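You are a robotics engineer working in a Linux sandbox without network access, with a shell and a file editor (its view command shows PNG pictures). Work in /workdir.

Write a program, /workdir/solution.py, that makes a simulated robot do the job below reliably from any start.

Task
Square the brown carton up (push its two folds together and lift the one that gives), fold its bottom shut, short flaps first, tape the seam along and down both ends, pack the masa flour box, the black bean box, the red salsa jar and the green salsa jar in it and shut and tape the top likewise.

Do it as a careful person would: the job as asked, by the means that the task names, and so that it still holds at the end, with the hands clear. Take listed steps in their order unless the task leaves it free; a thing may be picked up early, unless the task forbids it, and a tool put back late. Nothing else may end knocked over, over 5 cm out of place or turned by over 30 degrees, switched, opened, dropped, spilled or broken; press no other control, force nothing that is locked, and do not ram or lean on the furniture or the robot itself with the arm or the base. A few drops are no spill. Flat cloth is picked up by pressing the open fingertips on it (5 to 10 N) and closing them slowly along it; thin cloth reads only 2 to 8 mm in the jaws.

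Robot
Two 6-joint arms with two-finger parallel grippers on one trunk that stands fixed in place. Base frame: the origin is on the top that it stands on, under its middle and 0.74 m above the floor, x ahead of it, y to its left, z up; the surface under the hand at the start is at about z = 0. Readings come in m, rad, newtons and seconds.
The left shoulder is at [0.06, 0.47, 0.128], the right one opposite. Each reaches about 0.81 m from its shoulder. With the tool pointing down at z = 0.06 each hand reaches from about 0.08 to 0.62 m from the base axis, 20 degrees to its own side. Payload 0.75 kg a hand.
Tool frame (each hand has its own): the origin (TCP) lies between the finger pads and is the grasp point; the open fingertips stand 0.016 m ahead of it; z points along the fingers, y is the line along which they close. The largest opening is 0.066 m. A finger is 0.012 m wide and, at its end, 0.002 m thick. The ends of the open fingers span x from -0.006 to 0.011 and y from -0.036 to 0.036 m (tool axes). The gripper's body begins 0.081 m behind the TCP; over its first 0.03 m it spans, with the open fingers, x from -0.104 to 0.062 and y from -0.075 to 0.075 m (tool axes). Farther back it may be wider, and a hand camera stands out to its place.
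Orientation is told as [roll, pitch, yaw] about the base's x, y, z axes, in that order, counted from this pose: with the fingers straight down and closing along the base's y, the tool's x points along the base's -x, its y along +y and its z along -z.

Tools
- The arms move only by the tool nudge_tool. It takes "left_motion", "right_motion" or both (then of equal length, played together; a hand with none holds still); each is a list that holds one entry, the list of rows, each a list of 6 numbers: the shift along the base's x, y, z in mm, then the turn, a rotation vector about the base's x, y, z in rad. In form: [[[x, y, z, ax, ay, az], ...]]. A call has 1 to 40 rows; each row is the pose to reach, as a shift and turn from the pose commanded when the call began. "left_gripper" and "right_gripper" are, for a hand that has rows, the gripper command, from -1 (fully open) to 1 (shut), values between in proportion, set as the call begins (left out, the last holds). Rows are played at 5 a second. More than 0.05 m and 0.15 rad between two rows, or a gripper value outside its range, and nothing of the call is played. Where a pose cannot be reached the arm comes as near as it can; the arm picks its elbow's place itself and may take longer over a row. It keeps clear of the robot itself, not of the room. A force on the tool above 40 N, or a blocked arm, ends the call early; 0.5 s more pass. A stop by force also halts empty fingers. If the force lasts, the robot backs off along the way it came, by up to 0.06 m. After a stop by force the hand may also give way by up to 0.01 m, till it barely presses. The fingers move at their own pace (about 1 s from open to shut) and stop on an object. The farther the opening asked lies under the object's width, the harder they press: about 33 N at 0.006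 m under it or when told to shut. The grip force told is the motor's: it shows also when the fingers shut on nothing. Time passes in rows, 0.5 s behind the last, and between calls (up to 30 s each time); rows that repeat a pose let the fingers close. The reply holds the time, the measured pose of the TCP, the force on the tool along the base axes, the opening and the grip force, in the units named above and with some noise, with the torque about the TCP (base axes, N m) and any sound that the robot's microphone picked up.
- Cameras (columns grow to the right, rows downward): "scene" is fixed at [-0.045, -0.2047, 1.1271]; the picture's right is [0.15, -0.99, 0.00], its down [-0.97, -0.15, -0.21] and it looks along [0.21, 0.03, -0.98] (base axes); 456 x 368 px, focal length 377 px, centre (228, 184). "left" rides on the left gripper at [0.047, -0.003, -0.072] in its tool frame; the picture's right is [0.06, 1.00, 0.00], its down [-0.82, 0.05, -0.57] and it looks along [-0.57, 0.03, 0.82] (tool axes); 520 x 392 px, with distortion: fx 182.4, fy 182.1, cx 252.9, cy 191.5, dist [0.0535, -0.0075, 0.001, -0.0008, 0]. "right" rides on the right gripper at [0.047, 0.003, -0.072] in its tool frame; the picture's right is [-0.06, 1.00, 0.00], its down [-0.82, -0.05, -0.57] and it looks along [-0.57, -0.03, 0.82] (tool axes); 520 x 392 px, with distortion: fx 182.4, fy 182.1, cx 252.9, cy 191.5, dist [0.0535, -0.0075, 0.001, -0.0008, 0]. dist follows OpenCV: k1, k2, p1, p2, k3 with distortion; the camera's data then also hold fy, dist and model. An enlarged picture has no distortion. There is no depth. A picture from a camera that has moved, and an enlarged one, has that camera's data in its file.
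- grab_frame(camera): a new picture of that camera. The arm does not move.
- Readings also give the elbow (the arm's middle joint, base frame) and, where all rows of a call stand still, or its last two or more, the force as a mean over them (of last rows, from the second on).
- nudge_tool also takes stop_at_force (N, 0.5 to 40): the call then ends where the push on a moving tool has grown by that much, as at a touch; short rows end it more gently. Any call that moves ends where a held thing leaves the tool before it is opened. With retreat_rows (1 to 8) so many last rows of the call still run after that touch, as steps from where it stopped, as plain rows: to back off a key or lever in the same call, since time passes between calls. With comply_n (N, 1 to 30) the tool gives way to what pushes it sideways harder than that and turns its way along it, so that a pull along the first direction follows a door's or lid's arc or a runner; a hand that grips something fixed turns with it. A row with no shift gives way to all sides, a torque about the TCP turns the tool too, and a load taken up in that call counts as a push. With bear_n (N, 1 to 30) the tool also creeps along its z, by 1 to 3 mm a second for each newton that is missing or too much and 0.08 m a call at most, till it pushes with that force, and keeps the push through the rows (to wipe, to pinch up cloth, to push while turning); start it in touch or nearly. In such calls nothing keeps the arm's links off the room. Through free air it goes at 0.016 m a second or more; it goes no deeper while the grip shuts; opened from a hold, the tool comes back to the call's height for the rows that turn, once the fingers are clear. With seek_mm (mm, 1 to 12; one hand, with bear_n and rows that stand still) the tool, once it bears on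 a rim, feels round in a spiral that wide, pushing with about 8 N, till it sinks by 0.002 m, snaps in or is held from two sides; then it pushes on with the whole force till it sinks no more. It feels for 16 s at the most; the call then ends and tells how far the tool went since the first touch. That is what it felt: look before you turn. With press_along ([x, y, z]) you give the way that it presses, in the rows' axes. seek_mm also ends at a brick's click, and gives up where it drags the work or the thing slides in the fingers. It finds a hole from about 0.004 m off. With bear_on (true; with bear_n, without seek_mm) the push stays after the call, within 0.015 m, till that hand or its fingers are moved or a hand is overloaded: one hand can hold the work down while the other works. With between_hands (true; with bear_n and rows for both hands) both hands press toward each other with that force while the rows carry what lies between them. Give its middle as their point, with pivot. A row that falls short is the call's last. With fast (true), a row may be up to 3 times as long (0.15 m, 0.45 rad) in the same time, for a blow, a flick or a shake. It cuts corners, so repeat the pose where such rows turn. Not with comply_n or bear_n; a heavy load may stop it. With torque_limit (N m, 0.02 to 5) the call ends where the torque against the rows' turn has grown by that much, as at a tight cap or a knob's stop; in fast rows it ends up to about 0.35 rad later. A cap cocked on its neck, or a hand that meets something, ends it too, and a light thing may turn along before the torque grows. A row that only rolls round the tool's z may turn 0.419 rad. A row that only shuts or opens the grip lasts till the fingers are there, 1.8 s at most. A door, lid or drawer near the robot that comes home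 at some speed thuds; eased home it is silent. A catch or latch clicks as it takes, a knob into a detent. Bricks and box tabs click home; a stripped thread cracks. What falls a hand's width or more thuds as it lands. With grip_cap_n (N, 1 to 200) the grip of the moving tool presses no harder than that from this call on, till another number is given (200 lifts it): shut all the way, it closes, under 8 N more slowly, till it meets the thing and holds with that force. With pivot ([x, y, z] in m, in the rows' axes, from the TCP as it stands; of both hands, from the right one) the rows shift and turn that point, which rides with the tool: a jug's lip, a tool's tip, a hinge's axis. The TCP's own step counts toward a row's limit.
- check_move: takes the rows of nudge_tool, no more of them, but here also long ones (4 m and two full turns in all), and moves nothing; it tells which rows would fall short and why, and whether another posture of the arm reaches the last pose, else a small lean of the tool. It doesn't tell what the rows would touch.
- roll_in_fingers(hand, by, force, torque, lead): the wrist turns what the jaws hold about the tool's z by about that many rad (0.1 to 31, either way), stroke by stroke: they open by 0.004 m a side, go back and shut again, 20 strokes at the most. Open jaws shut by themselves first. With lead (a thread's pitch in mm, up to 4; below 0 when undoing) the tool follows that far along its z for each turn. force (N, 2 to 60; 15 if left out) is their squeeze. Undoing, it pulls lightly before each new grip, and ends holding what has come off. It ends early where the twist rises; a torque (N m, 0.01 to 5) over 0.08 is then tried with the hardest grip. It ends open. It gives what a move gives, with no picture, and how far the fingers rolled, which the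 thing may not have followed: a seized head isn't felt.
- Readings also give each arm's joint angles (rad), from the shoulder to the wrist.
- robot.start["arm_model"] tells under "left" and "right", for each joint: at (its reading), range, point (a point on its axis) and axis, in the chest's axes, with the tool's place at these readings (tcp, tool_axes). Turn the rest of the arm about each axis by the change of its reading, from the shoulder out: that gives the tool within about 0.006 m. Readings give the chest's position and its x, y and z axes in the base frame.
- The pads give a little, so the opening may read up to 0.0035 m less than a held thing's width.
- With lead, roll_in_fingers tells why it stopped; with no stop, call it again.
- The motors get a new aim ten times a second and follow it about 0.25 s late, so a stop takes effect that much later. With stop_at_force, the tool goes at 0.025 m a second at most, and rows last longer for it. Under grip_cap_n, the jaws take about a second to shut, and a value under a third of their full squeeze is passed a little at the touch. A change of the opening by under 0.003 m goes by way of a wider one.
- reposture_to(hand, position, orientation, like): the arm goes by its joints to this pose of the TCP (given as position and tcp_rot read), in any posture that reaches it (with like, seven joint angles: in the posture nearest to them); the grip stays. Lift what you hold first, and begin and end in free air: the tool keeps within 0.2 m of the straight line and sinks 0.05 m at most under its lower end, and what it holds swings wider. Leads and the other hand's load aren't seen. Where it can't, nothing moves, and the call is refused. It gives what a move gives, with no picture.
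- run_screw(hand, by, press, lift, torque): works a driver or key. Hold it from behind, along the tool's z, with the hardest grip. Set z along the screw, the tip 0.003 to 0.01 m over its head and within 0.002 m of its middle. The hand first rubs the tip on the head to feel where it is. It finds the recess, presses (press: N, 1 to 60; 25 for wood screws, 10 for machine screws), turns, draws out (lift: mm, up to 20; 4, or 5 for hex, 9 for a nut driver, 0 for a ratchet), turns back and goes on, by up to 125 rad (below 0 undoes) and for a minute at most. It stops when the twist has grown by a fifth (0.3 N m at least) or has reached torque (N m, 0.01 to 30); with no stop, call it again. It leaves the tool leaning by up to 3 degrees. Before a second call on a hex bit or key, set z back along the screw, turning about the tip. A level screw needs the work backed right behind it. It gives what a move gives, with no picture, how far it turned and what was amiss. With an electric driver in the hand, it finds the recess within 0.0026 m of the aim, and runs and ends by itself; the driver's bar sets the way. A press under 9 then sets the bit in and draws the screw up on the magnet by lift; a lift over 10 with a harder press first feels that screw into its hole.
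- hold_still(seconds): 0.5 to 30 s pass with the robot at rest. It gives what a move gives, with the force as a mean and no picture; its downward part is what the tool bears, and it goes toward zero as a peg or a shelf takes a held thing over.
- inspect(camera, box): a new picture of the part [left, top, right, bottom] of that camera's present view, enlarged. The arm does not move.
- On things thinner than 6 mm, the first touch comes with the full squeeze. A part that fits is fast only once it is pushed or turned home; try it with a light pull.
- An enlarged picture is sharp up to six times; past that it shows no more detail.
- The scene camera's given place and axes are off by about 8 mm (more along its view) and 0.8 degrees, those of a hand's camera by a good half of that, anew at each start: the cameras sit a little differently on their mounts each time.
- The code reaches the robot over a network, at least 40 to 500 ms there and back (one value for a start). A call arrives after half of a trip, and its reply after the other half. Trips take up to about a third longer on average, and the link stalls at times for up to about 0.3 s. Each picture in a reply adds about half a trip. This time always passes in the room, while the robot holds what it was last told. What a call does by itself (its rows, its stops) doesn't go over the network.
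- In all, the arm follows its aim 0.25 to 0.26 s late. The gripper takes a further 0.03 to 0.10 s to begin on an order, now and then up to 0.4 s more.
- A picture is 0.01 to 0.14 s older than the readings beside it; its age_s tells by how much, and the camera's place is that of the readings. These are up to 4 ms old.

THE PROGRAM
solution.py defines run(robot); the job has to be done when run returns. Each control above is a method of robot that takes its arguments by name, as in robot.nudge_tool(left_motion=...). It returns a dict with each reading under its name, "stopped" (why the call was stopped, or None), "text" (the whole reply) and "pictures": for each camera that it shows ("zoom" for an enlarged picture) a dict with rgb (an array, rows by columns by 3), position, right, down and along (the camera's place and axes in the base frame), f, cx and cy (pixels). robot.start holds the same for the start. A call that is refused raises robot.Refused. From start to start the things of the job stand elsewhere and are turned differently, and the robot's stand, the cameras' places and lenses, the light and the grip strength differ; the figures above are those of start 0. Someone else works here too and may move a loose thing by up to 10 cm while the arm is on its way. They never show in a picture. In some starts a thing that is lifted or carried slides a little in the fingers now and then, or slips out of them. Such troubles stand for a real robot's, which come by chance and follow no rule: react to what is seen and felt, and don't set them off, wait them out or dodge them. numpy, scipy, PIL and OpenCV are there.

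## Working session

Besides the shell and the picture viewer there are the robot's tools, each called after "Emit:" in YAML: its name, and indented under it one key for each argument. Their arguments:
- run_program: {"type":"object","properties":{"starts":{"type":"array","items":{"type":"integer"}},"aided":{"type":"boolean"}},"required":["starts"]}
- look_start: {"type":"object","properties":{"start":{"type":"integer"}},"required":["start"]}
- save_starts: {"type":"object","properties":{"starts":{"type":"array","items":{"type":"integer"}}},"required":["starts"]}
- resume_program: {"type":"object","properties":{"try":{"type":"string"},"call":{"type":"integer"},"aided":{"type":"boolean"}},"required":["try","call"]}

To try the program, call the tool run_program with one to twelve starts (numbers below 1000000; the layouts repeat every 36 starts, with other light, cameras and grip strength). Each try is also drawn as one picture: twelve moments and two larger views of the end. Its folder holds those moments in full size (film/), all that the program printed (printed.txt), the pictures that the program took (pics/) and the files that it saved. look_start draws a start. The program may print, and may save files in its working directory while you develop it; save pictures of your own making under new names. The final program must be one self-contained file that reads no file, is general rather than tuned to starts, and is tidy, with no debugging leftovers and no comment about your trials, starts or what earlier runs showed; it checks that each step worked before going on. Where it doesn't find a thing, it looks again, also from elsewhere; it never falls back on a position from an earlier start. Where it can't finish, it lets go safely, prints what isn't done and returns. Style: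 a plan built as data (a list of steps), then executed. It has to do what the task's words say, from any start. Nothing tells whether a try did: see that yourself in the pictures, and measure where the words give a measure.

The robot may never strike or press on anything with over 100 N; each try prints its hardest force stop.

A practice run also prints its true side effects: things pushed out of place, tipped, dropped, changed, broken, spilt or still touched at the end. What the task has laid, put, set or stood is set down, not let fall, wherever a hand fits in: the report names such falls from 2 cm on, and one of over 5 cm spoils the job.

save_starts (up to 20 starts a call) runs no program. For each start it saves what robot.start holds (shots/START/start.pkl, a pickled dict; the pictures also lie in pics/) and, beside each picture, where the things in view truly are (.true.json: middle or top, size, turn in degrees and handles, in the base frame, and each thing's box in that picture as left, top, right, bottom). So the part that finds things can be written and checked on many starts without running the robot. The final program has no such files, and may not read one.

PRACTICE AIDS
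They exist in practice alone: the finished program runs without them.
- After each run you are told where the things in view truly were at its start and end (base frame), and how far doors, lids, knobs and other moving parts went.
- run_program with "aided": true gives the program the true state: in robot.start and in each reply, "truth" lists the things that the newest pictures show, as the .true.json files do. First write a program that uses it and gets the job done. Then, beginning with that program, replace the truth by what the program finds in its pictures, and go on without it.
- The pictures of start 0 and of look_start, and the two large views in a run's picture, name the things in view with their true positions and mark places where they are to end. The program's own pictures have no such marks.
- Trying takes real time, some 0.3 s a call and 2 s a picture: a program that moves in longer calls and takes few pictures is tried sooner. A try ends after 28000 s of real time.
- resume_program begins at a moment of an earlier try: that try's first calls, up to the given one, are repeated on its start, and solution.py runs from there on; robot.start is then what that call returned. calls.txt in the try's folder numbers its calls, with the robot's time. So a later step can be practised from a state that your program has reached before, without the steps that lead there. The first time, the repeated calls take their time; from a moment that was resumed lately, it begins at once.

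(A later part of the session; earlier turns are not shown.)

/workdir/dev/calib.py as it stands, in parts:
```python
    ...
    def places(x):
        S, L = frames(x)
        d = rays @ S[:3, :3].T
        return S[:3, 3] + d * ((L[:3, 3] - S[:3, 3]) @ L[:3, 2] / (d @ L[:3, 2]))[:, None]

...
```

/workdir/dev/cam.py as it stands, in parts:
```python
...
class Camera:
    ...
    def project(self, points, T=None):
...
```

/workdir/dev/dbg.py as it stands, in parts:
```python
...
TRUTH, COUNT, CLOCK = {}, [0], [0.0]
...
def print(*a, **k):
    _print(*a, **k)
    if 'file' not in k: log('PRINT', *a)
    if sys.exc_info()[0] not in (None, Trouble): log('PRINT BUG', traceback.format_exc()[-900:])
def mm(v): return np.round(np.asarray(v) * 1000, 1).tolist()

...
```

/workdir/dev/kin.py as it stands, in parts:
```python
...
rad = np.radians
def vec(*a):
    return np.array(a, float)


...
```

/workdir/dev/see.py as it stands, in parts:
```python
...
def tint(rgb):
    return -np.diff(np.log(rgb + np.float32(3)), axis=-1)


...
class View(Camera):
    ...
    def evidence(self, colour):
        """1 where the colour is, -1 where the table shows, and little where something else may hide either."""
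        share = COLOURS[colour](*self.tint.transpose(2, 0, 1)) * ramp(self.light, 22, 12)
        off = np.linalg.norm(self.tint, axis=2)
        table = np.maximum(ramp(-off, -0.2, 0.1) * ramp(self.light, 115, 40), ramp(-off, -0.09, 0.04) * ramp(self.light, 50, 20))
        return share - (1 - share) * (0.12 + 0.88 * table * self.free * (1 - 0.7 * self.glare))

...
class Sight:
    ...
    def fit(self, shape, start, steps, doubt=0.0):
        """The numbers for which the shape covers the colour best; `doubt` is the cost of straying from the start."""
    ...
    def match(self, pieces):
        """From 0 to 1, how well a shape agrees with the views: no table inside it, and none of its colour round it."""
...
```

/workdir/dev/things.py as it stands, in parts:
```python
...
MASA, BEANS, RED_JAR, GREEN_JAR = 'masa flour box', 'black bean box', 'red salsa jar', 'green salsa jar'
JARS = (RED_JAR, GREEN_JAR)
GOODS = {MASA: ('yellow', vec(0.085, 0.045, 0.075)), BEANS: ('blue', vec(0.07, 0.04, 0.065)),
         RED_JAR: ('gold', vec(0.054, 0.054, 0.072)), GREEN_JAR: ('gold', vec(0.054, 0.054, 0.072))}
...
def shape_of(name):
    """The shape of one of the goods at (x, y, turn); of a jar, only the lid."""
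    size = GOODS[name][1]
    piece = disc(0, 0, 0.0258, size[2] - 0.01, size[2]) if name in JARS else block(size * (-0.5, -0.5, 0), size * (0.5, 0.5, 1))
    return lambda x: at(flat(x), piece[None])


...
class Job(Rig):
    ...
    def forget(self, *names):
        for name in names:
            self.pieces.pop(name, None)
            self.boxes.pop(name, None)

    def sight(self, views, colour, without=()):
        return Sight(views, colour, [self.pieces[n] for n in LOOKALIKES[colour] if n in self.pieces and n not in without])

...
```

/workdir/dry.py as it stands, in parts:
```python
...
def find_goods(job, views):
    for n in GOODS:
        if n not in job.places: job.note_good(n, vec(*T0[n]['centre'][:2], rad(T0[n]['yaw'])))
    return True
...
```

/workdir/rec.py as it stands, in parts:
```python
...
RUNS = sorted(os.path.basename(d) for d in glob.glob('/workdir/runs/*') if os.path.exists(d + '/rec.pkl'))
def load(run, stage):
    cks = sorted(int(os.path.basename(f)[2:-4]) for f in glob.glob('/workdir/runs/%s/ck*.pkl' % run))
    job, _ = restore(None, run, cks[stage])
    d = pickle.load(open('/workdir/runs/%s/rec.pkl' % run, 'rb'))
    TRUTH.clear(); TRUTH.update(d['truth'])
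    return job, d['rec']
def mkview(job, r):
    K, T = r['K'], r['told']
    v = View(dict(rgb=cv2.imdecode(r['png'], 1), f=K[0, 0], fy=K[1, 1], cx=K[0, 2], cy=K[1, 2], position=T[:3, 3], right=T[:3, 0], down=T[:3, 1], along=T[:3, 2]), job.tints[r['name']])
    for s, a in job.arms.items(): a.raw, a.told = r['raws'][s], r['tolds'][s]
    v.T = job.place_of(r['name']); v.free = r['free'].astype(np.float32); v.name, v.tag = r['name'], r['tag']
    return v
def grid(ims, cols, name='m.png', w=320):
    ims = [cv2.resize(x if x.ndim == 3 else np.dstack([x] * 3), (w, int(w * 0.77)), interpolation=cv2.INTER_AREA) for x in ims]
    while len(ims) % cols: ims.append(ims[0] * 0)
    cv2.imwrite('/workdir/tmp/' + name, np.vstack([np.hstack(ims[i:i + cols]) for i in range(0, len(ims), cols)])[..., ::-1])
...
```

View /workdir/tmp/m.png

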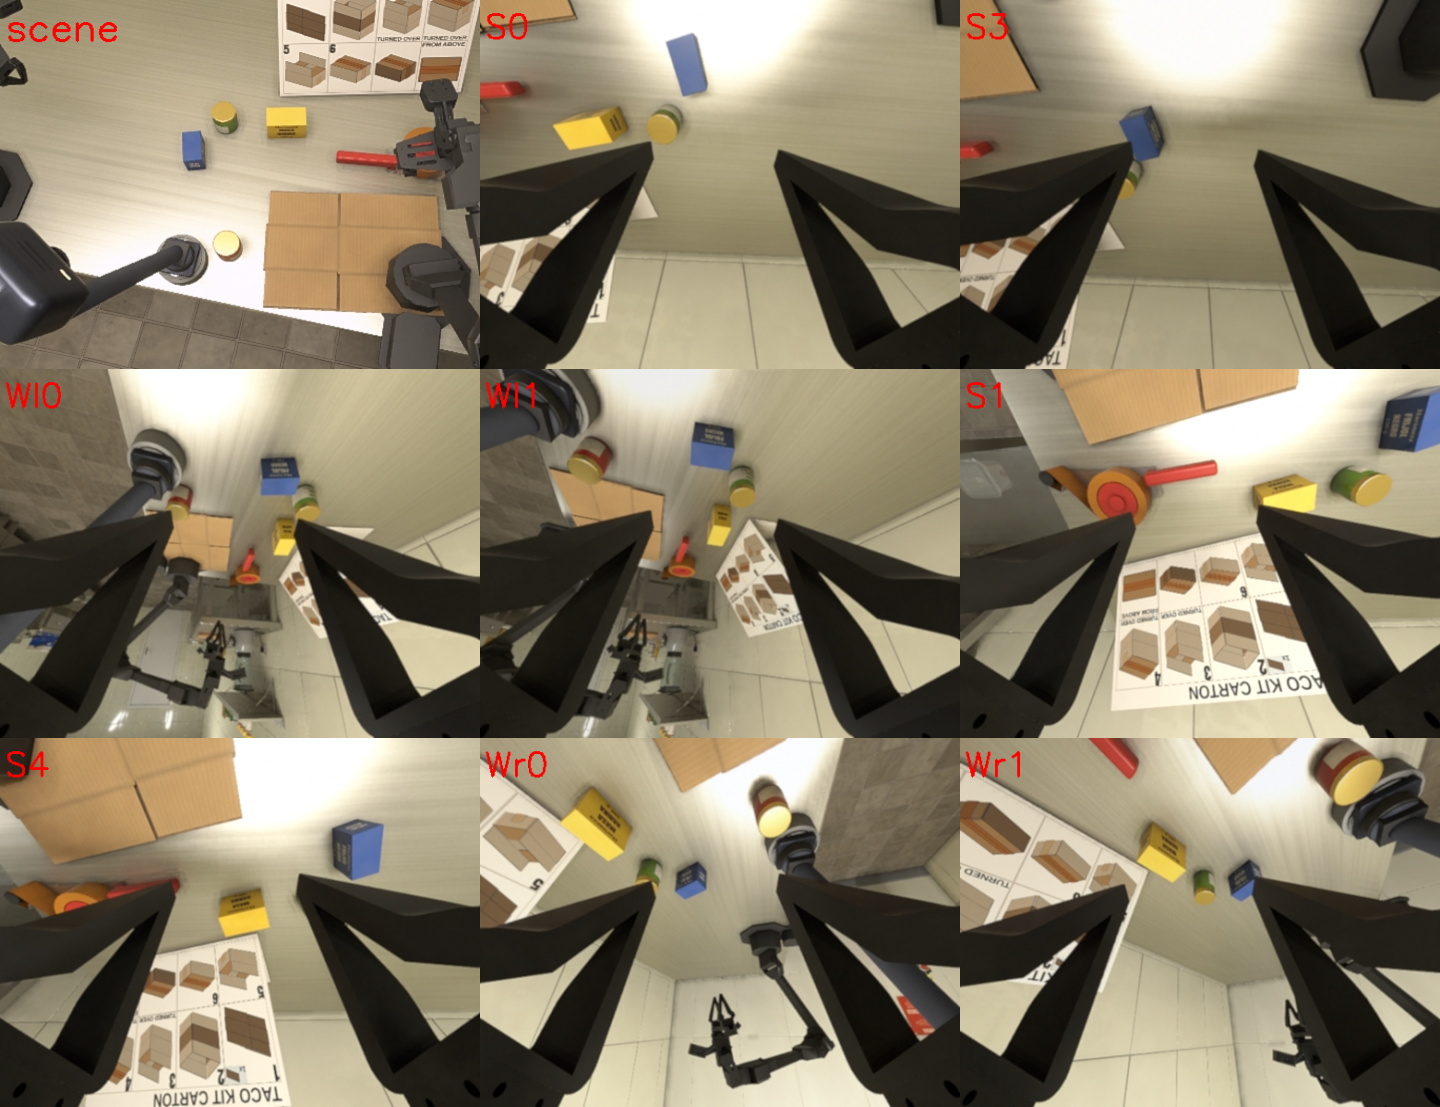

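```bash
cd /workdir && cat > tmp/s2.py <<'E'
exec(open('/workdir/rec.py').read())
SETS = {'A': 'scene S4 S0', 'B': 'scene Wr0 Wl0', 'C': 'scene S4 S0 Wr0', 'D': 'scene S4 S0 Wr0 Wl0', 'E': 'scene S4 S0 Wr0 Wl0 S1 S3 Wl1 Wr1'}
for run in RUNS[int(sys.argv[1])::2]:
    try: job, rec = load(run, 1)
    except Exception as e: print(run, 'no', e); continue
    V = {r['tag']: mkview(job, r) for r in rec if r['tag'] != 'cal'}
    if not V: continue
    print(run, {n[:5]: mm(TRUTH[n]['centre'][:2]) for n in GOODS if n in TRUTH})
    for k, tags in SETS.items():
        views = [V[t] for t in tags.split()]
        for n in GOODS: job.forget(n); job.places.pop(n, None)
        ok = job.find_goods(views)
        out = []
        for n in GOODS:
            if n not in TRUTH: continue
            t = TRUTH[n]; s = job.sight(views, GOODS[n][0], JARS)
            x = s.fit(shape_of(n), (*t['centre'][:2], rad(t['yaw'])), (0.005, 0.005, 0.05))
            out.append('%s m%.2f e%s' % (n[:3], s.match(shape_of(n)(x)), '%.0f' % (1000 * np.linalg.norm(job.places[n][:2, 3] - t['centre'][:2])) if n in job.places else '-'))
        print('  ', k, ok, ' | '.join(out))
E
(python tmp/s2.py 0 > tmp/o0 & python tmp/s2.py 1 > tmp/o1; wait); cat tmp/o0 tmp/o1
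```

```text
086_start14 {'masa ': [369.0, -117.0], 'black': [276.0, -84.0], 'red s': [128.0, -43.0], 'green': [286.0, 24.0]}
[40 0s] SEE find_goods False [0.97, 0.97, 0.99, 0.99, 0.98] cpu 0.4 masa  [0.364, -0.114, 0.311] err [-4.8, 2.5] -0.2; black [0.269, -0.081, 1.722] err [-6.7, 2.5] 0.6
   A False mas m0.99 e5 | bla m0.97 e7 | red m0.23 e- | gre m0.98 e-
[40 0s] SEE find_goods True [0.97, 0.97, 0.99, 0.99, 0.96, 0.91] cpu 0.4 masa  [0.365, -0.115, 0.332] err [-4.2, 2.3] 1.0; black [0.27, -0.082, 1.746] err [-5.5, 2.3] 2.0; red s [0.122, -0.042, 0.165] err [-6.5, 0.9] 0.0; green [0.278, 0.027, -0.055] err [-8.2, 3.0] 0.0
   B True mas m0.99 e5 | bla m0.97 e6 | red m0.91 e7 | gre m0.96 e9
[40 0s] SEE find_goods False [0.97, 0.97, 0.99, 0.99, 0.98, 0.52] cpu 0.6 masa  [0.363, -0.115, 0.336] err [-5.6, 2.4] 1.3; black [0.269, -0.082, 1.718] err [-6.5, 2.5] 0.4
   C False mas m0.99 e6 | bla m0.97 e7 | red m0.52 e- | gre m0.98 e-
[40 0s] SEE find_goods False [0.97, 0.97, 0.99, 0.99, 0.97, 0.6] cpu 0.7 masa  [0.364, -0.114, 0.321] err [-4.6, 2.7] 0.4; black [0.27, -0.082, 1.721] err [-6.5, 2.4] 0.6
   D False mas m0.99 e5 | bla m0.98 e7 | red m0.60 e- | gre m0.97 e-
[40 0s] SEE find_goods True [0.96, 0.96, 0.99, 0.99, 0.98, 0.82] cpu 1.3 masa  [0.364, -0.114, 0.323] err [-4.6, 2.6] 0.5; black [0.27, -0.082, 1.712] err [-6.4, 2.3] 0.1; red s [0.121, -0.042, 0.016] err [-7.1, 1.0] 0.0; green [0.278, 0.027, 0.135] err [-8.1, 2.7] 0.0
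   E True mas m0.99 e5 | bla m0.96 e7 | red m0.82 e7 | gre m0.97 e9
086_start37 {'masa ': [305.0, 28.0], 'black': [220.0, -69.0], 'red s': [389.0, -48.0], 'green': [91.0, -72.0]}
[40 0s] SEE find_goods True [0.94, 0.94, 0.97, 0.97, 0.99, 0.83] cpu 0.5 masa  [0.302, 0.027, 1.768] err [-2.7, -1.3] 1.3; black [0.217, -0.068, 0.865] err [-2.9, 1.3] 0.5; red s [0.385, -0.047, 0.046] err [-4.4, 1.3] 0.0; green [0.082, -0.068, 0.159] err [-8.6, 3.7] 0.0
   A True mas m0.97 e3 | bla m0.94 e3 | red m0.99 e5 | gre m0.84 e9
[40 0s] SEE find_goods True [0.94, 0.94, 0.97, 0.97, 0.96, 0.98] cpu 0.5 masa  [0.301, 0.029, 1.776] err [-4.0, 1.3] 1.8; black [0.215, -0.068, 0.917] err [-5.1, 1.2] 3.6; red s [0.384, -0.046, 0.123] err [-5.3, 1.9] 0.0; green [0.088, -0.071, -0.003] err [-3.1, 0.5] 0.0
   B True mas m0.97 e4 | bla m0.94 e5 | red m0.98 e6 | gre m0.96 e3
[40 0s] SEE find_goods True [0.94, 0.94, 0.97, 0.97, 0.99, 0.85] cpu 0.7 masa  [0.302, 0.027, 1.738] err [-2.8, -0.5] -0.4; black [0.217, -0.068, 0.864] err [-2.9, 1.4] 0.5; red s [0.384, -0.047, 0.113] err [-4.7, 1.4] 0.0; green [0.089, -0.073, 0.108] err [-2.5, -0.9] 0.0
   C True mas m0.97 e3 | bla m0.94 e3 | red m0.99 e5 | gre m0.85 e3
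[40 0s] SEE find_goods True [0.93, 0.93, 0.97, 0.97, 0.98, 0.87] cpu 0.9 masa  [0.302, 0.028, 1.749] err [-3.2, -0.1] 0.2; black [0.216, -0.068, 0.894] err [-3.6, 1.2] 2.2; red s [0.384, -0.046, 0.183] err [-5.3, 1.7] 0.0; green [0.088, -0.072, 0.026] err [-2.6, -0.0] 0.0
   D True mas m0.97 e3 | bla m0.94 e4 | red m0.98 e6 | gre m0.87 e3
[40 0s] SEE find_goods True [0.92, 0.92, 0.98, 0.98, 0.85, 0.97] cpu 1.4 masa  [0.302, 0.028, 1.746] err [-3.2, -0.2] 0.0; black [0.216, -0.068, 0.895] err [-3.6, 1.3] 2.3; red s [0.384, -0.047, 0.098] err [-4.9, 0.8] 0.0; green [0.089, -0.072, 0.206] err [-2.4, 0.5] 0.0
   E True mas m0.98 e3 | bla m0.92 e4 | red m0.97 e5 | gre m0.85 e2
086_start40 {'masa ': [286.0, -74.0], 'black': [337.0, -205.0], 'red s': [184.0, 87.0], 'green': [148.0, -31.0]}
[40 0s] SEE find_goods False [0.31] cpu 0.1 
   A False mas m0.43 e- | bla m0.31 e- | red m0.77 e- | gre m0.85 e-
[40 0s] SEE find_goods False [0.77, 0.77, 0.61, 0.62, 0.51, 0.03] cpu 0.5 masa  [0.282, -0.053, 2.2] err [-3.5, 21.4] 2.0; black [0.339, -0.185, 0.032] err [1.6, 20.2] 4.8
   B False mas m0.62 e22 | bla m0.77 e20 | red m0.00 e- | gre m0.51 e-
[40 0s] SEE find_goods False [0.55, 0.55] cpu 0.2 
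   C False mas m0.57 e- | bla m0.55 e- | red m0.78 e- | gre m0.85 e-
[40 0s] SEE find_goods False [0.49, 0.48] cpu 0.2 
   D False mas m0.47 e- | bla m0.47 e- | red m0.57 e- | gre m0.77 e-
[40 0s] SEE find_goods False [0.53, 0.52] cpu 0.4 
   E False mas m0.57 e- | bla m0.52 e- | red m0.36 e- | gre m0.46 e-
086_start42 {'masa ': [250.0, -184.0], 'black': [305.0, -280.0], 'red s': [148.0, 73.0], 'green': [15.0, -109.0]}
[40 0s] SEE find_goods True [0.85, 0.85, 0.98, 0.98, 0.96, 0.9] cpu 0.5 masa  [0.249, -0.19, 1.329] err [-0.5, -6.0] 0.1; black [0.3, -0.287, -0.166] err [-4.6, -6.9] -5.5; red s [0.153, 0.069, -0.049] err [4.7, -4.0] 0.0; green [0.014, -0.112, 0.173] err [-0.7, -2.6] 0.0
   A True mas m0.98 e6 | bla m0.85 e8 | red m0.96 e6 | gre m0.89 e3
[40 0s] SEE find_goods True [0.94, 0.94, 0.99, 0.99, 0.9, 0.96] cpu 0.5 masa  [0.252, -0.192, 1.301] err [2.4, -7.6] -1.5; black [0.302, -0.288, 3.036] err [-2.7, -8.4] -2.1; red s [0.156, 0.071, -0.047] err [8.2, -2.2] 0.0; green [0.019, -0.113, 0.136] err [4.0, -3.7] 0.0
   B True mas m0.99 e8 | bla m0.94 e9 | red m0.96 e9 | gre m0.89 e5
[40 0s] SEE find_goods True [0.85, 0.85, 0.97, 0.97, 0.96, 0.94] cpu 0.7 masa  [0.251, -0.191, 1.32] err [0.7, -7.5] -0.4; black [0.3, -0.287, 2.97] err [-4.7, -6.8] -5.8; red s [0.153, 0.069, -0.167] err [4.8, -3.9] 0.0; green [0.019, -0.113, -0.003] err [3.8, -4.5] 0.0
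   C True mas m0.97 e7 | bla m0.85 e8 | red m0.96 e6 | gre m0.93 e6
[40 0s] SEE find_goods True [0.85, 0.85, 0.97, 0.97, 0.94, 0.9] cpu 0.9 masa  [0.251, -0.192, 1.325] err [0.9, -7.5] -0.1; black [0.3, -0.287, -0.166] err [-4.7, -6.9] -5.5; red s [0.153, 0.069, 0.139] err [5.3, -3.6] 0.0; green [0.019, -0.113, 0.136] err [4.0, -3.7] 0.0
   D True mas m0.97 e8 | bla m0.85 e8 | red m0.95 e6 | gre m0.89 e5
[40 0s] SEE find_goods True [0.88, 0.88, 0.97, 0.97, 0.94, 0.84] cpu 1.6 masa  [0.25, -0.192, 1.309] err [0.5, -7.7] -1.0; black [0.302, -0.289, -0.071] err [-3.0, -8.9] -0.1; red s [0.153, 0.071, 0.127] err [5.4, -2.4] 0.0; green [0.019, -0.113, 0.136] err [4.2, -3.8] 0.0
   E True mas m0.97 e8 | bla m0.88 e9 | red m0.94 e6 | gre m0.84 e6
086_start50 {'masa ': [369.0, -117.0], 'black': [276.0, -84.0], 'red s': [128.0, -43.0], 'green': [286.0, 24.0]}
[40 0s] SEE find_goods False [0.96, 0.96, 0.96, 0.96, 0.97] cpu 0.4 masa  [0.366, -0.114, 0.304] err [-2.8, 3.4] -0.6; black [0.272, -0.08, 1.704] err [-4.4, 3.6] -0.4
   A False mas m0.96 e4 | bla m0.96 e6 | red m0.00 e- | gre m0.97 e-
[40 0s] SEE find_goods True [0.91, 0.91, 0.95, 0.95, 0.98, 0.93] cpu 0.5 masa  [0.365, -0.113, 0.332] err [-4.2, 3.5] 1.0; black [0.272, -0.08, 1.705] err [-4.3, 3.8] -0.3; red s [0.122, -0.041, 0.252] err [-6.1, 1.8] 0.0; green [0.279, 0.028, -0.013] err [-7.0, 4.3] 0.0
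   B True mas m0.95 e5 | bla m0.90 e6 | red m0.92 e6 | gre m0.98 e8
[40 0s] SEE find_goods False [0.95, 0.95, 0.97, 0.97, 0.97] cpu 0.6 masa  [0.366, -0.113, 0.306] err [-2.8, 3.9] -0.5; black [0.272, -0.08, 1.71] err [-4.4, 3.7] -0.0
   C False mas m0.97 e5 | bla m0.95 e6 | red m0.00 e- | gre m0.96 e-
[40 0s] SEE find_goods False [0.94, 0.94, 0.95, 0.95, 0.97] cpu 0.7 masa  [0.365, -0.114, 0.327] err [-3.7, 3.4] 0.7; black [0.272, -0.08, 1.718] err [-4.3, 3.6] 0.5
   D False mas m0.95 e5 | bla m0.93 e6 | red m0.00 e- | gre m0.97 e-
[40 0s] SEE find_goods True [0.89, 0.89, 0.97, 0.97, 0.97, 0.65] cpu 1.6 masa  [0.366, -0.113, 0.318] err [-3.4, 4.0] 0.2; black [0.272, -0.08, 1.714] err [-4.4, 3.7] 0.2; red s [0.122, -0.041, 0.026] err [-5.8, 1.7] 0.0; green [0.279, 0.028, 0.119] err [-6.6, 3.8] 0.0
   E True mas m0.97 e5 | bla m0.90 e6 | red m0.64 e6 | gre m0.97 e8
086_start16 {'masa ': [346.0, -140.0], 'black': [239.0, 41.0], 'red s': [44.0, -85.0], 'green': [331.0, -4.0]}
[40 0s] SEE find_goods False [0.83, 0.83, 0.99, 0.99, 0.97] cpu 0.4 masa  [0.346, -0.143, 1.806] err [0.3, -2.6] 0.5; black [0.24, 0.039, 0.376] err [0.7, -1.9] 3.5
   A False mas m0.98 e3 | bla m0.83 e2 | red m0.05 e- | gre m0.97 e-
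[40 0s] SEE find_goods True [0.83, 0.83, 0.97, 0.97, 0.99, 0.69] cpu 0.5 masa  [0.346, -0.141, 1.821] err [-0.4, -1.3] 1.3; black [0.24, 0.038, 0.392] err [1.4, -2.5] 4.4; red s [0.042, -0.085, 0.237] err [-1.9, -0.2] 0.0; green [0.331, -0.008, 0.052] err [-0.5, -4.0] 0.0
   B True mas m0.97 e1 | bla m0.83 e3 | red m0.69 e2 | gre m0.99 e4
[40 0s] SEE find_goods True [0.82, 0.82, 0.98, 0.98, 0.97, 0.6] cpu 0.6 masa  [0.346, -0.142, 1.819] err [-0.3, -1.6] 1.2; black [0.239, 0.039, 0.374] err [0.4, -2.0] 3.4; red s [0.042, -0.084, 0.237] err [-2.2, 1.2] 0.0; green [0.33, -0.007, 0.168] err [-1.0, -2.7] 0.0
   C True mas m0.98 e2 | bla m0.82 e2 | red m0.60 e2 | gre m0.97 e3
[40 0s] SEE find_goods True [0.83, 0.83, 0.98, 0.98, 0.98, 0.69] cpu 0.7 masa  [0.346, -0.142, 1.816] err [-0.4, -1.5] 1.1; black [0.24, 0.039, 0.375] err [0.6, -1.9] 3.5; red s [0.042, -0.085, 0.237] err [-1.9, -0.2] 0.0; green [0.33, -0.007, 0.165] err [-1.0, -2.8] 0.0
   D True mas m0.98 e2 | bla m0.83 e2 | red m0.69 e2 | gre m0.97 e3
[40 0s] SEE find_goods True [0.8, 0.8, 0.97, 0.97, 0.97, 0.88] cpu 1.4 masa  [0.346, -0.142, 1.82] err [0.0, -1.5] 1.3; black [0.24, 0.039, 0.299] err [0.9, -2.4] -0.9; red s [0.044, -0.084, 0.087] err [-0.5, 1.1] 0.0; green [0.331, -0.007, 0.029] err [-0.2, -3.5] 0.0
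   E True mas m0.98 e2 | bla m0.80 e3 | red m0.89 e1 | gre m0.97 e3
086_start39 {'masa ': [143.0, 43.0], 'black': [375.0, -117.0], 'red s': [267.0, -120.0], 'green': [283.0, 9.0]}
[40 0s] SEE find_goods True [0.94, 0.94, 0.93, 0.93, 0.95, 0.92, 0.41] cpu 0.6 masa  [0.144, 0.043, 1.957] err [1.0, -0.3] -1.9; black [0.376, -0.118, 0.296] err [1.2, -0.6] -4.0; red s [0.265, -0.12, 0.183] err [-1.9, -0.0] 0.0; green [0.28, 0.01, 0.067] err [-3.4, 1.3] 0.0
   A True mas m0.93 e1 | bla m0.94 e1 | red m0.95 e2 | gre m0.92 e4
[40 0s] SEE find_goods True [0.91, 0.91, 0.94, 0.95, 0.98, 0.94] cpu 0.5 masa  [0.143, 0.044, 1.937] err [0.1, 1.4] -3.0; black [0.373, -0.116, 0.415] err [-1.5, 1.3] 2.8; red s [0.265, -0.12, 0.153] err [-1.9, 0.1] 0.0; green [0.281, 0.008, 0.064] err [-2.2, -0.6] 0.0
   B True mas m0.95 e1 | bla m0.91 e2 | red m0.98 e2 | gre m0.95 e2
[40 0s] SEE find_goods True [0.91, 0.91, 0.93, 0.93, 0.96, 0.92, 0.41] cpu 0.8 masa  [0.145, 0.043, 1.953] err [1.6, -0.2] -2.1; black [0.374, -0.116, 0.373] err [-1.2, 1.1] 0.4; red s [0.265, -0.12, 0.152] err [-1.8, 0.1] 0.0; green [0.282, 0.008, 0.107] err [-1.4, -1.1] 0.0
   C True mas m0.93 e2 | bla m0.91 e2 | red m0.96 e2 | gre m0.92 e2
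[40 0s] SEE find_goods True [0.91, 0.91, 0.94, 0.94, 0.96, 0.92] cpu 0.9 masa  [0.144, 0.043, 1.96] err [0.9, -0.5] -1.7; black [0.374, -0.116, 0.37] err [-1.1, 1.3] 0.2; red s [0.265, -0.12, 0.184] err [-1.9, -0.0] 0.0; green [0.28, 0.01, 0.193] err [-3.1, 1.1] 0.0
   D True mas m0.94 e1 | bla m0.91 e2 | red m0.96 e2 | gre m0.93 e3
[40 0s] SEE find_goods True [0.9, 0.9, 0.94, 0.94, 0.95, 0.92] cpu 1.4 masa  [0.144, 0.043, 1.958] err [0.9, -0.4] -1.8; black [0.375, -0.116, 0.394] err [0.0, 1.3] 1.6; red s [0.265, -0.12, 0.069] err [-1.7, -0.0] 0.0; green [0.281, 0.008, 0.221] err [-1.6, -0.9] 0.0
   E True mas m0.94 e1 | bla m0.90 e1 | red m0.95 e2 | gre m0.92 e2
086_start41 {'masa ': [368.0, -31.0], 'black': [268.0, -114.0], 'red s': [170.0, -62.0], 'green': [231.0, 181.0]}
[40 0s] SEE find_goods True [0.92, 0.92, 0.94, 0.94, 0.95, 0.89] cpu 0.5 masa  [0.365, -0.03, 3.083] err [-3.1, 0.9] 0.7; black [0.264, -0.113, 1.649] err [-3.7, 0.6] 1.5; red s [0.165, -0.062, 0.192] err [-5.0, 0.2] 0.0; green [0.227, 0.18, -0.036] err [-4.3, -0.7] 0.0
   A True mas m0.94 e3 | bla m0.92 e4 | red m0.89 e5 | gre m0.96 e4
[40 0s] SEE find_goods True [0.91, 0.9, 0.98, 0.98, 0.98, 0.96] cpu 0.5 masa  [0.365, -0.031, 3.087] err [-2.7, -0.5] 0.9; black [0.264, -0.115, 1.606] err [-4.4, -0.5] -1.0; red s [0.165, -0.063, 0.121] err [-5.4, -0.5] 0.0; green [0.228, 0.183, -0.096] err [-3.0, 1.8] 0.0
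   B True mas m0.98 e3 | bla m0.90 e4 | red m0.96 e5 | gre m0.98 e4
[40 0s] SEE find_goods True [0.91, 0.91, 0.95, 0.95, 0.95, 0.9] cpu 0.6 masa  [0.366, -0.031, -0.068] err [-2.1, 0.3] 0.1; black [0.264, -0.114, 1.627] err [-4.2, 0.1] 0.2; red s [0.165, -0.063, 0.034] err [-4.9, -0.7] 0.0; green [0.226, 0.18, -0.043] err [-4.8, -1.2] 0.0
   C True mas m0.95 e2 | bla m0.91 e4 | red m0.90 e5 | gre m0.95 e5
[40 0s] SEE find_goods True [0.91, 0.91, 0.95, 0.95, 0.95, 0.91] cpu 0.8 masa  [0.366, -0.031, 3.07] err [-2.2, 0.1] -0.1; black [0.264, -0.114, 1.645] err [-3.7, 0.3] 1.3; red s [0.165, -0.062, 0.102] err [-5.3, -0.2] 0.0; green [0.228, 0.182, 0.095] err [-3.2, 1.1] 0.0
   D True mas m0.95 e2 | bla m0.91 e4 | red m0.91 e5 | gre m0.96 e3
[40 0s] SEE find_goods True [0.91, 0.9, 0.97, 0.97, 0.93, 0.95] cpu 1.4 masa  [0.365, -0.031, -0.075] err [-3.0, 0.2] -0.3; black [0.265, -0.114, 1.623] err [-3.3, -0.0] 0.0; red s [0.165, -0.062, 0.072] err [-4.9, 0.2] 0.0; green [0.228, 0.182, -0.038] err [-3.1, 1.3] 0.0
   E True mas m0.97 e3 | bla m0.90 e3 | red m0.93 e5 | gre m0.96 e3
086_start43 {'masa ': [375.0, -82.0], 'black': [379.0, -235.0], 'red s': [129.0, -61.0], 'green': [202.0, 59.0]}
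[40 0s] SEE find_goods False [0.96, 0.96, 0.98, 0.98, 0.39] cpu 0.5 masa  [0.375, -0.079, 3.11] err [-0.0, 2.7] 1.2; black [0.379, -0.232, 0.273] err [0.2, 2.5] 0.6
   A False mas m0.98 e3 | bla m0.96 e3 | red m0.00 e- | gre m0.39 e-
[40 0s] SEE find_goods True [0.95, 0.95, 0.99, 0.99, 0.99, 0.99, 0.95, 0.94] cpu 0.6 masa  [0.376, -0.08, -0.031] err [1.4, 2.5] 1.2; black [0.379, -0.233, 0.233] err [0.4, 1.6] -1.6; red s [0.13, -0.061, 0.194] err [0.6, 0.3] 0.0; green [0.2, 0.063, 0.166] err [-1.7, 4.4] 0.0
   B True mas m0.99 e3 | bla m0.95 e2 | red m0.94 e1 | gre m0.94 e5
[40 0s] SEE find_goods False [0.95, 0.95, 0.98, 0.98, 0.45] cpu 0.5 masa  [0.376, -0.08, 3.119] err [0.9, 2.5] 1.7; black [0.38, -0.233, 0.237] err [0.7, 1.5] -1.4
   C False mas m0.98 e3 | bla m0.95 e2 | red m0.26 e- | gre m0.46 e-
[40 0s] SEE find_goods False [0.95, 0.95, 0.98, 0.98, 0.56, 0.45] cpu 0.8 masa  [0.376, -0.079, 3.108] err [0.5, 2.7] 1.1; black [0.38, -0.233, 0.254] err [1.1, 2.0] -0.4
   D False mas m0.98 e3 | bla m0.95 e2 | red m0.45 e- | gre m0.56 e-
[40 0s] SEE find_goods True [0.95, 0.95, 0.98, 0.98, 0.73, 0.82] cpu 1.5 masa  [0.375, -0.079, 3.113] err [0.4, 2.6] 1.4; black [0.38, -0.233, 0.258] err [1.1, 1.9] -0.2; red s [0.128, -0.062, 0.183] err [-1.2, -0.8] 0.0; green [0.2, 0.061, 0.171] err [-1.9, 1.9] 0.0
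   E True mas m0.98 e3 | bla m0.95 e2 | red m0.82 e1 | gre m0.73 e3
086_start52 {'masa ': [346.0, -139.0], 'black': [239.0, 41.0], 'red s': [44.0, -85.0], 'green': [331.0, -4.0]}
[40 0s] SEE find_goods True [0.9, 0.9, 0.98, 0.98, 0.99, 0.82] cpu 0.5 masa  [0.345, -0.142, 1.829] err [-0.9, -3.0] 1.8; black [0.239, 0.039, 0.333] err [0.4, -2.1] 1.1; red s [0.049, -0.084, 0.156] err [5.4, 0.5] 0.0; green [0.329, -0.007, 0.083] err [-1.6, -3.4] 0.0
   A True mas m0.98 e3 | bla m0.90 e2 | red m0.82 e5 | gre m0.99 e4
[40 0s] SEE find_goods True [0.88, 0.88, 0.98, 0.98, 0.89, 0.99] cpu 0.6 masa  [0.345, -0.141, 1.794] err [-1.3, -1.9] -0.2; black [0.239, 0.039, 0.382] err [0.1, -1.8] 3.9; red s [0.043, -0.083, -0.071] err [-0.6, 2.3] 0.0; green [0.329, -0.007, 0.059] err [-1.6, -2.6] 0.0
   B True mas m0.98 e2 | bla m0.88 e2 | red m0.89 e2 | gre m0.99 e3
[40 0s] SEE find_goods True [0.89, 0.89, 0.98, 0.98, 0.99, 0.9] cpu 0.7 masa  [0.345, -0.142, 1.812] err [-1.3, -2.9] 0.8; black [0.239, 0.039, 0.344] err [0.2, -2.0] 1.7; red s [0.043, -0.082, 0.035] err [-0.9, 3.0] 0.0; green [0.33, -0.007, -0.077] err [-1.3, -3.1] 0.0
   C True mas m0.98 e3 | bla m0.89 e2 | red m0.90 e3 | gre m0.99 e3
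[40 0s] SEE find_goods True [0.89, 0.89, 0.98, 0.98, 0.99, 0.89] cpu 0.8 masa  [0.345, -0.142, 1.813] err [-1.2, -2.8] 0.9; black [0.239, 0.039, 0.341] err [0.2, -1.8] 1.5; red s [0.043, -0.083, -0.071] err [-0.6, 2.3] 0.0; green [0.329, -0.007, 0.002] err [-1.5, -3.0] 0.0
   D True mas m0.98 e3 | bla m0.89 e2 | red m0.89 e2 | gre m0.99 e3
[40 0s] SEE find_goods True [0.88, 0.87, 0.97, 0.97, 0.98, 0.88] cpu 1.5 masa  [0.345, -0.141, 1.825] err [-0.7, -2.1] 1.6; black [0.24, 0.039, 0.298] err [0.5, -2.0] -0.9; red s [0.044, -0.083, 0.09] err [-0.4, 1.9] 0.0; green [0.33, -0.007, 0.115] err [-1.2, -3.0] 0.0
   E True mas m0.98 e2 | bla m0.87 e2 | red m0.88 e2 | gre m0.98 e3
```

```bash
cd /workdir && cat > tmp/s3.py <<'E'
exec(open('/workdir/rec.py').read())
ims = []
for run, tag, n in (('086_start43', 'S0', RED_JAR), ('086_start43', 'S4', RED_JAR), ('086_start43', 'S0', GREEN_JAR), ('086_start43', 'S4', GREEN_JAR), ('086_start50', 'S0', RED_JAR), ('086_start50', 'S4', RED_JAR), ('086_start16', 'scene', RED_JAR), ('086_start16', 'Wr0', RED_JAR)):
    job, rec = load(run, 1)
    v = [mkview(job, r) for r in rec if r['tag'] == tag][0]
    c = v.project(vec(*TRUTH[n]['centre'][:2], 0.072)).astype(int)
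    ev = ((v.evidence('gold') + 1) * 127).astype(np.uint8)
    def crop(a): 
        a = np.pad(a, ((60, 60), (60, 60)) + ((0, 0),) * (a.ndim - 2)); return a[max(c[1], 0):c[1] + 120, max(c[0], 0):c[0] + 120]
    ims += [crop(v.rgb), crop(ev)]
    print(run, tag, v.rgb[max(c[1], 0), c[0]], v.tint[max(c[1], 0), c[0]].round(2))
grid(ims, 4, w=240)
E
python tmp/s3.py
```

```text
086_start43 S0 [166 158 144] [ 0.01 -0.08]
086_start43 S4 [255 255 255] [ 0.02 -0.05]
086_start43 S0 [243 244 243] [-0.01 -0.11]
086_start43 S4 [149 124  61] [0.14 0.52]
086_start50 S0 [210 199 178] [-0.   -0.08]
086_start50 S4 [244 242 238] [-0.02 -0.13]
086_start16 scene [252 247 177] [-0.01  0.24]
086_start16 Wr0 [251 247 171] [0.01 0.27]
```

View /workdir/tmp/m.png

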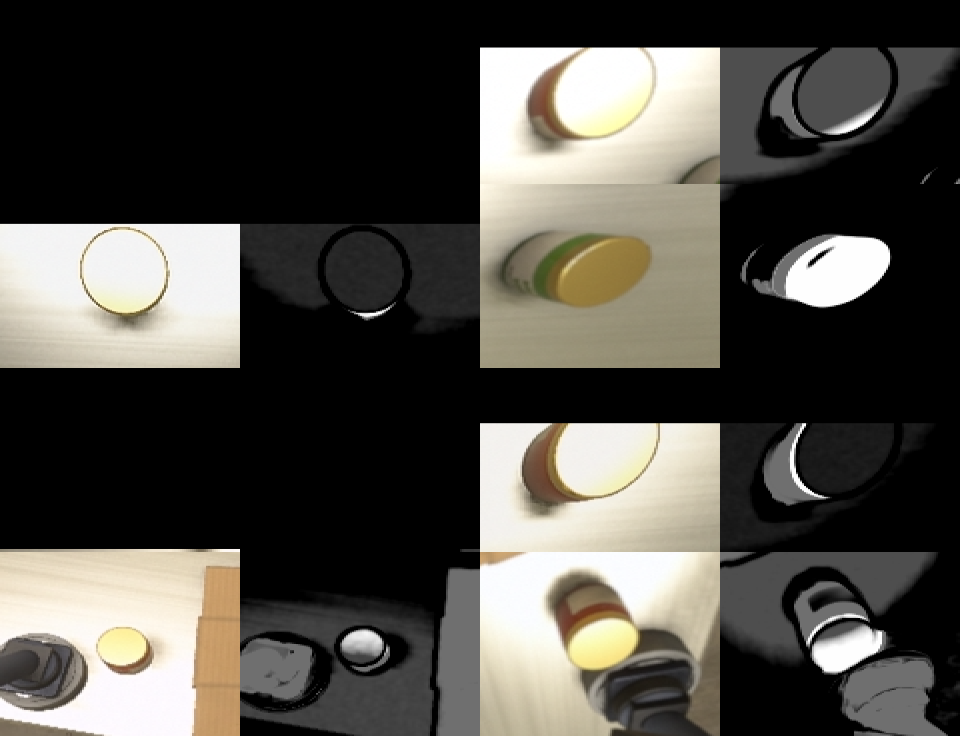

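```bash
cd /workdir && cat runs/08[0-5]*/log.txt | grep -a "SEE see_good" | grep -aE "red s|green" | grep -aoE "(True|False) \[[0-9., ]*\]" | sort | uniq -c | awk '{printf "%s %s %s %s; ", $1,$2,$3,$4}'; echo; cat runs/08[0-5]*/log.txt | grep -a "SEE see_packed" | grep -aoE "(True|False) \[[0-9., ]*\]" | sort | uniq -c | awk '{printf "%s %s %s %s; ", $1,$2,$3,$4}'; echo; grep -n "search(\|STATIONS" dev/steps*.py dev/dbg.py; sed -n 1,209p dev/dbg.py | grep -n "def \|^class" ; cat dev/collect.py
```

```text
2 False [0.0, 0.0]; 1 False [1.0, 1.0]; 1 True [0.96] ; 6 True [0.98] ; 77 True [0.99] ; 21 True [1.0] ; 
4 False [0.0] ; 1 False [0.18] ; 1 True [0.48] ; 1 True [0.67] ; 1 True [0.73] ; 1 True [0.81] ; 1 True [0.82] ; 3 True [0.84] ; 1 True [0.85] ; 2 True [0.86] ; 1 True [0.87] ; 3 True [0.88] ; 1 True [0.89] ; 2 True [0.91] ; 1 True [0.93] ; 1 True [0.94] ; 5 True [0.95] ; 4 True [0.96] ; 1 True [0.97] ; 3 True [0.98] ; 3 True [0.99] ; 24 True [1.0] ; 
dev/steps.py:113:    job.search('one of the things', vec(0.27, -0.1, 0), lambda views: len(views) > 2 and
dev/steps.py:212:            job.search('the flat carton', job.places['carton'][:3, 3], job.find_blank)
dev/steps2.py:198:            job.search('the tape gun', G[:3, 3], job.find_gun, [arm])
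7:def watchdog(wall=2400, cpu=900):
8:    def bark(*a):
16:def log(*a):
19:def print(*a, **k):
23:def mm(v): return np.round(np.asarray(v) * 1000, 1).tolist()
26:def _logged(self, name, **args):
40:def flatten(o):
48:def inflate(o, rig):
57:def save(rig, stage):
62:def restore(robot, run, n):
76:def _checked(self, joints, gaps=None):
114:def fresh(k): return TRUTH.get(k, {}).get('n', -99) > COUNT[0] - 4
115:def angles():
117:def gun_truth():
120:def carton_truth():
127:def _m(self, pieces):
131:def spy(name, say):
133:    def wrapped(job, *a, **k):
143:def good_text(job, names):
149:def gun_text(job, *a):
154:def carton_text(job, *a):
158:def blank_text(job, *a):
163:def grip_text(job, *a):
177:def dab(job, p, normal, lean):
184:def back_off(job):
197:def dev_run(robot, resume=None, until=None, attempts=2):


def run(robot):
    for t in robot.start.get('truth') or []:
        TRUTH[t['name'].replace('brown carton ', '')] = t
    job = Job(robot)
    rec = []
    inner = Rig.look
    def look(self, name, around):
        v = inner(self, name, around)
        ok, png = cv2.imencode('.png', v.rgb)
        rec.append(dict(name=name, png=png, K=v.K, told=v.told, T=v.T, raws={s: a.raw for s, a in self.arms.items()}, tolds={s: a.told for s, a in self.arms.items()}, free=v.free > 0, tag=TAG[0]))
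        return v
    Rig.look = look
    TAG = ['cal']
    save(job, 0)
    try:
        try:
            calibrate(job)
        except Trouble as t:
            print('cal failed', t)
        save(job, 1)
        TAG[0] = 'scene'
        job.look('scene', corners((0.22, -0.1, 0.03), vec(0.26, 0.45, 0.03)))
        for side in SIDES:
            arm = job.arms[side]
            for i, (s, p) in enumerate(STATIONS):
                if s == side and i in (0, 1, 3, 4):
                    TAG[0] = 'S%d' % i
                    job.travel(arm, pose(p, DOWN), gap=OPEN)
                    job.look(side, corners(p * (1, 1, 0), vec(0.3, 0.6, 0)))
            for i, p in enumerate({'left': [(0.15, 0, 0), (0.27, -0.03, 0)], 'right': [(0.15, -0.03, 0), (0.3, -0.1, 0)]}[side]):
                TAG[0] = 'W%s%d' % (side[0], i)
                job.watch(arm, vec(*p))
                job.look(side, corners(p, vec(0.3, 0.3, 0)))
            job.travel(arm, REST[side])
    finally:
        pickle.dump(dict(rec=rec, truth=TRUTH), open('rec.pkl', 'wb'))
```

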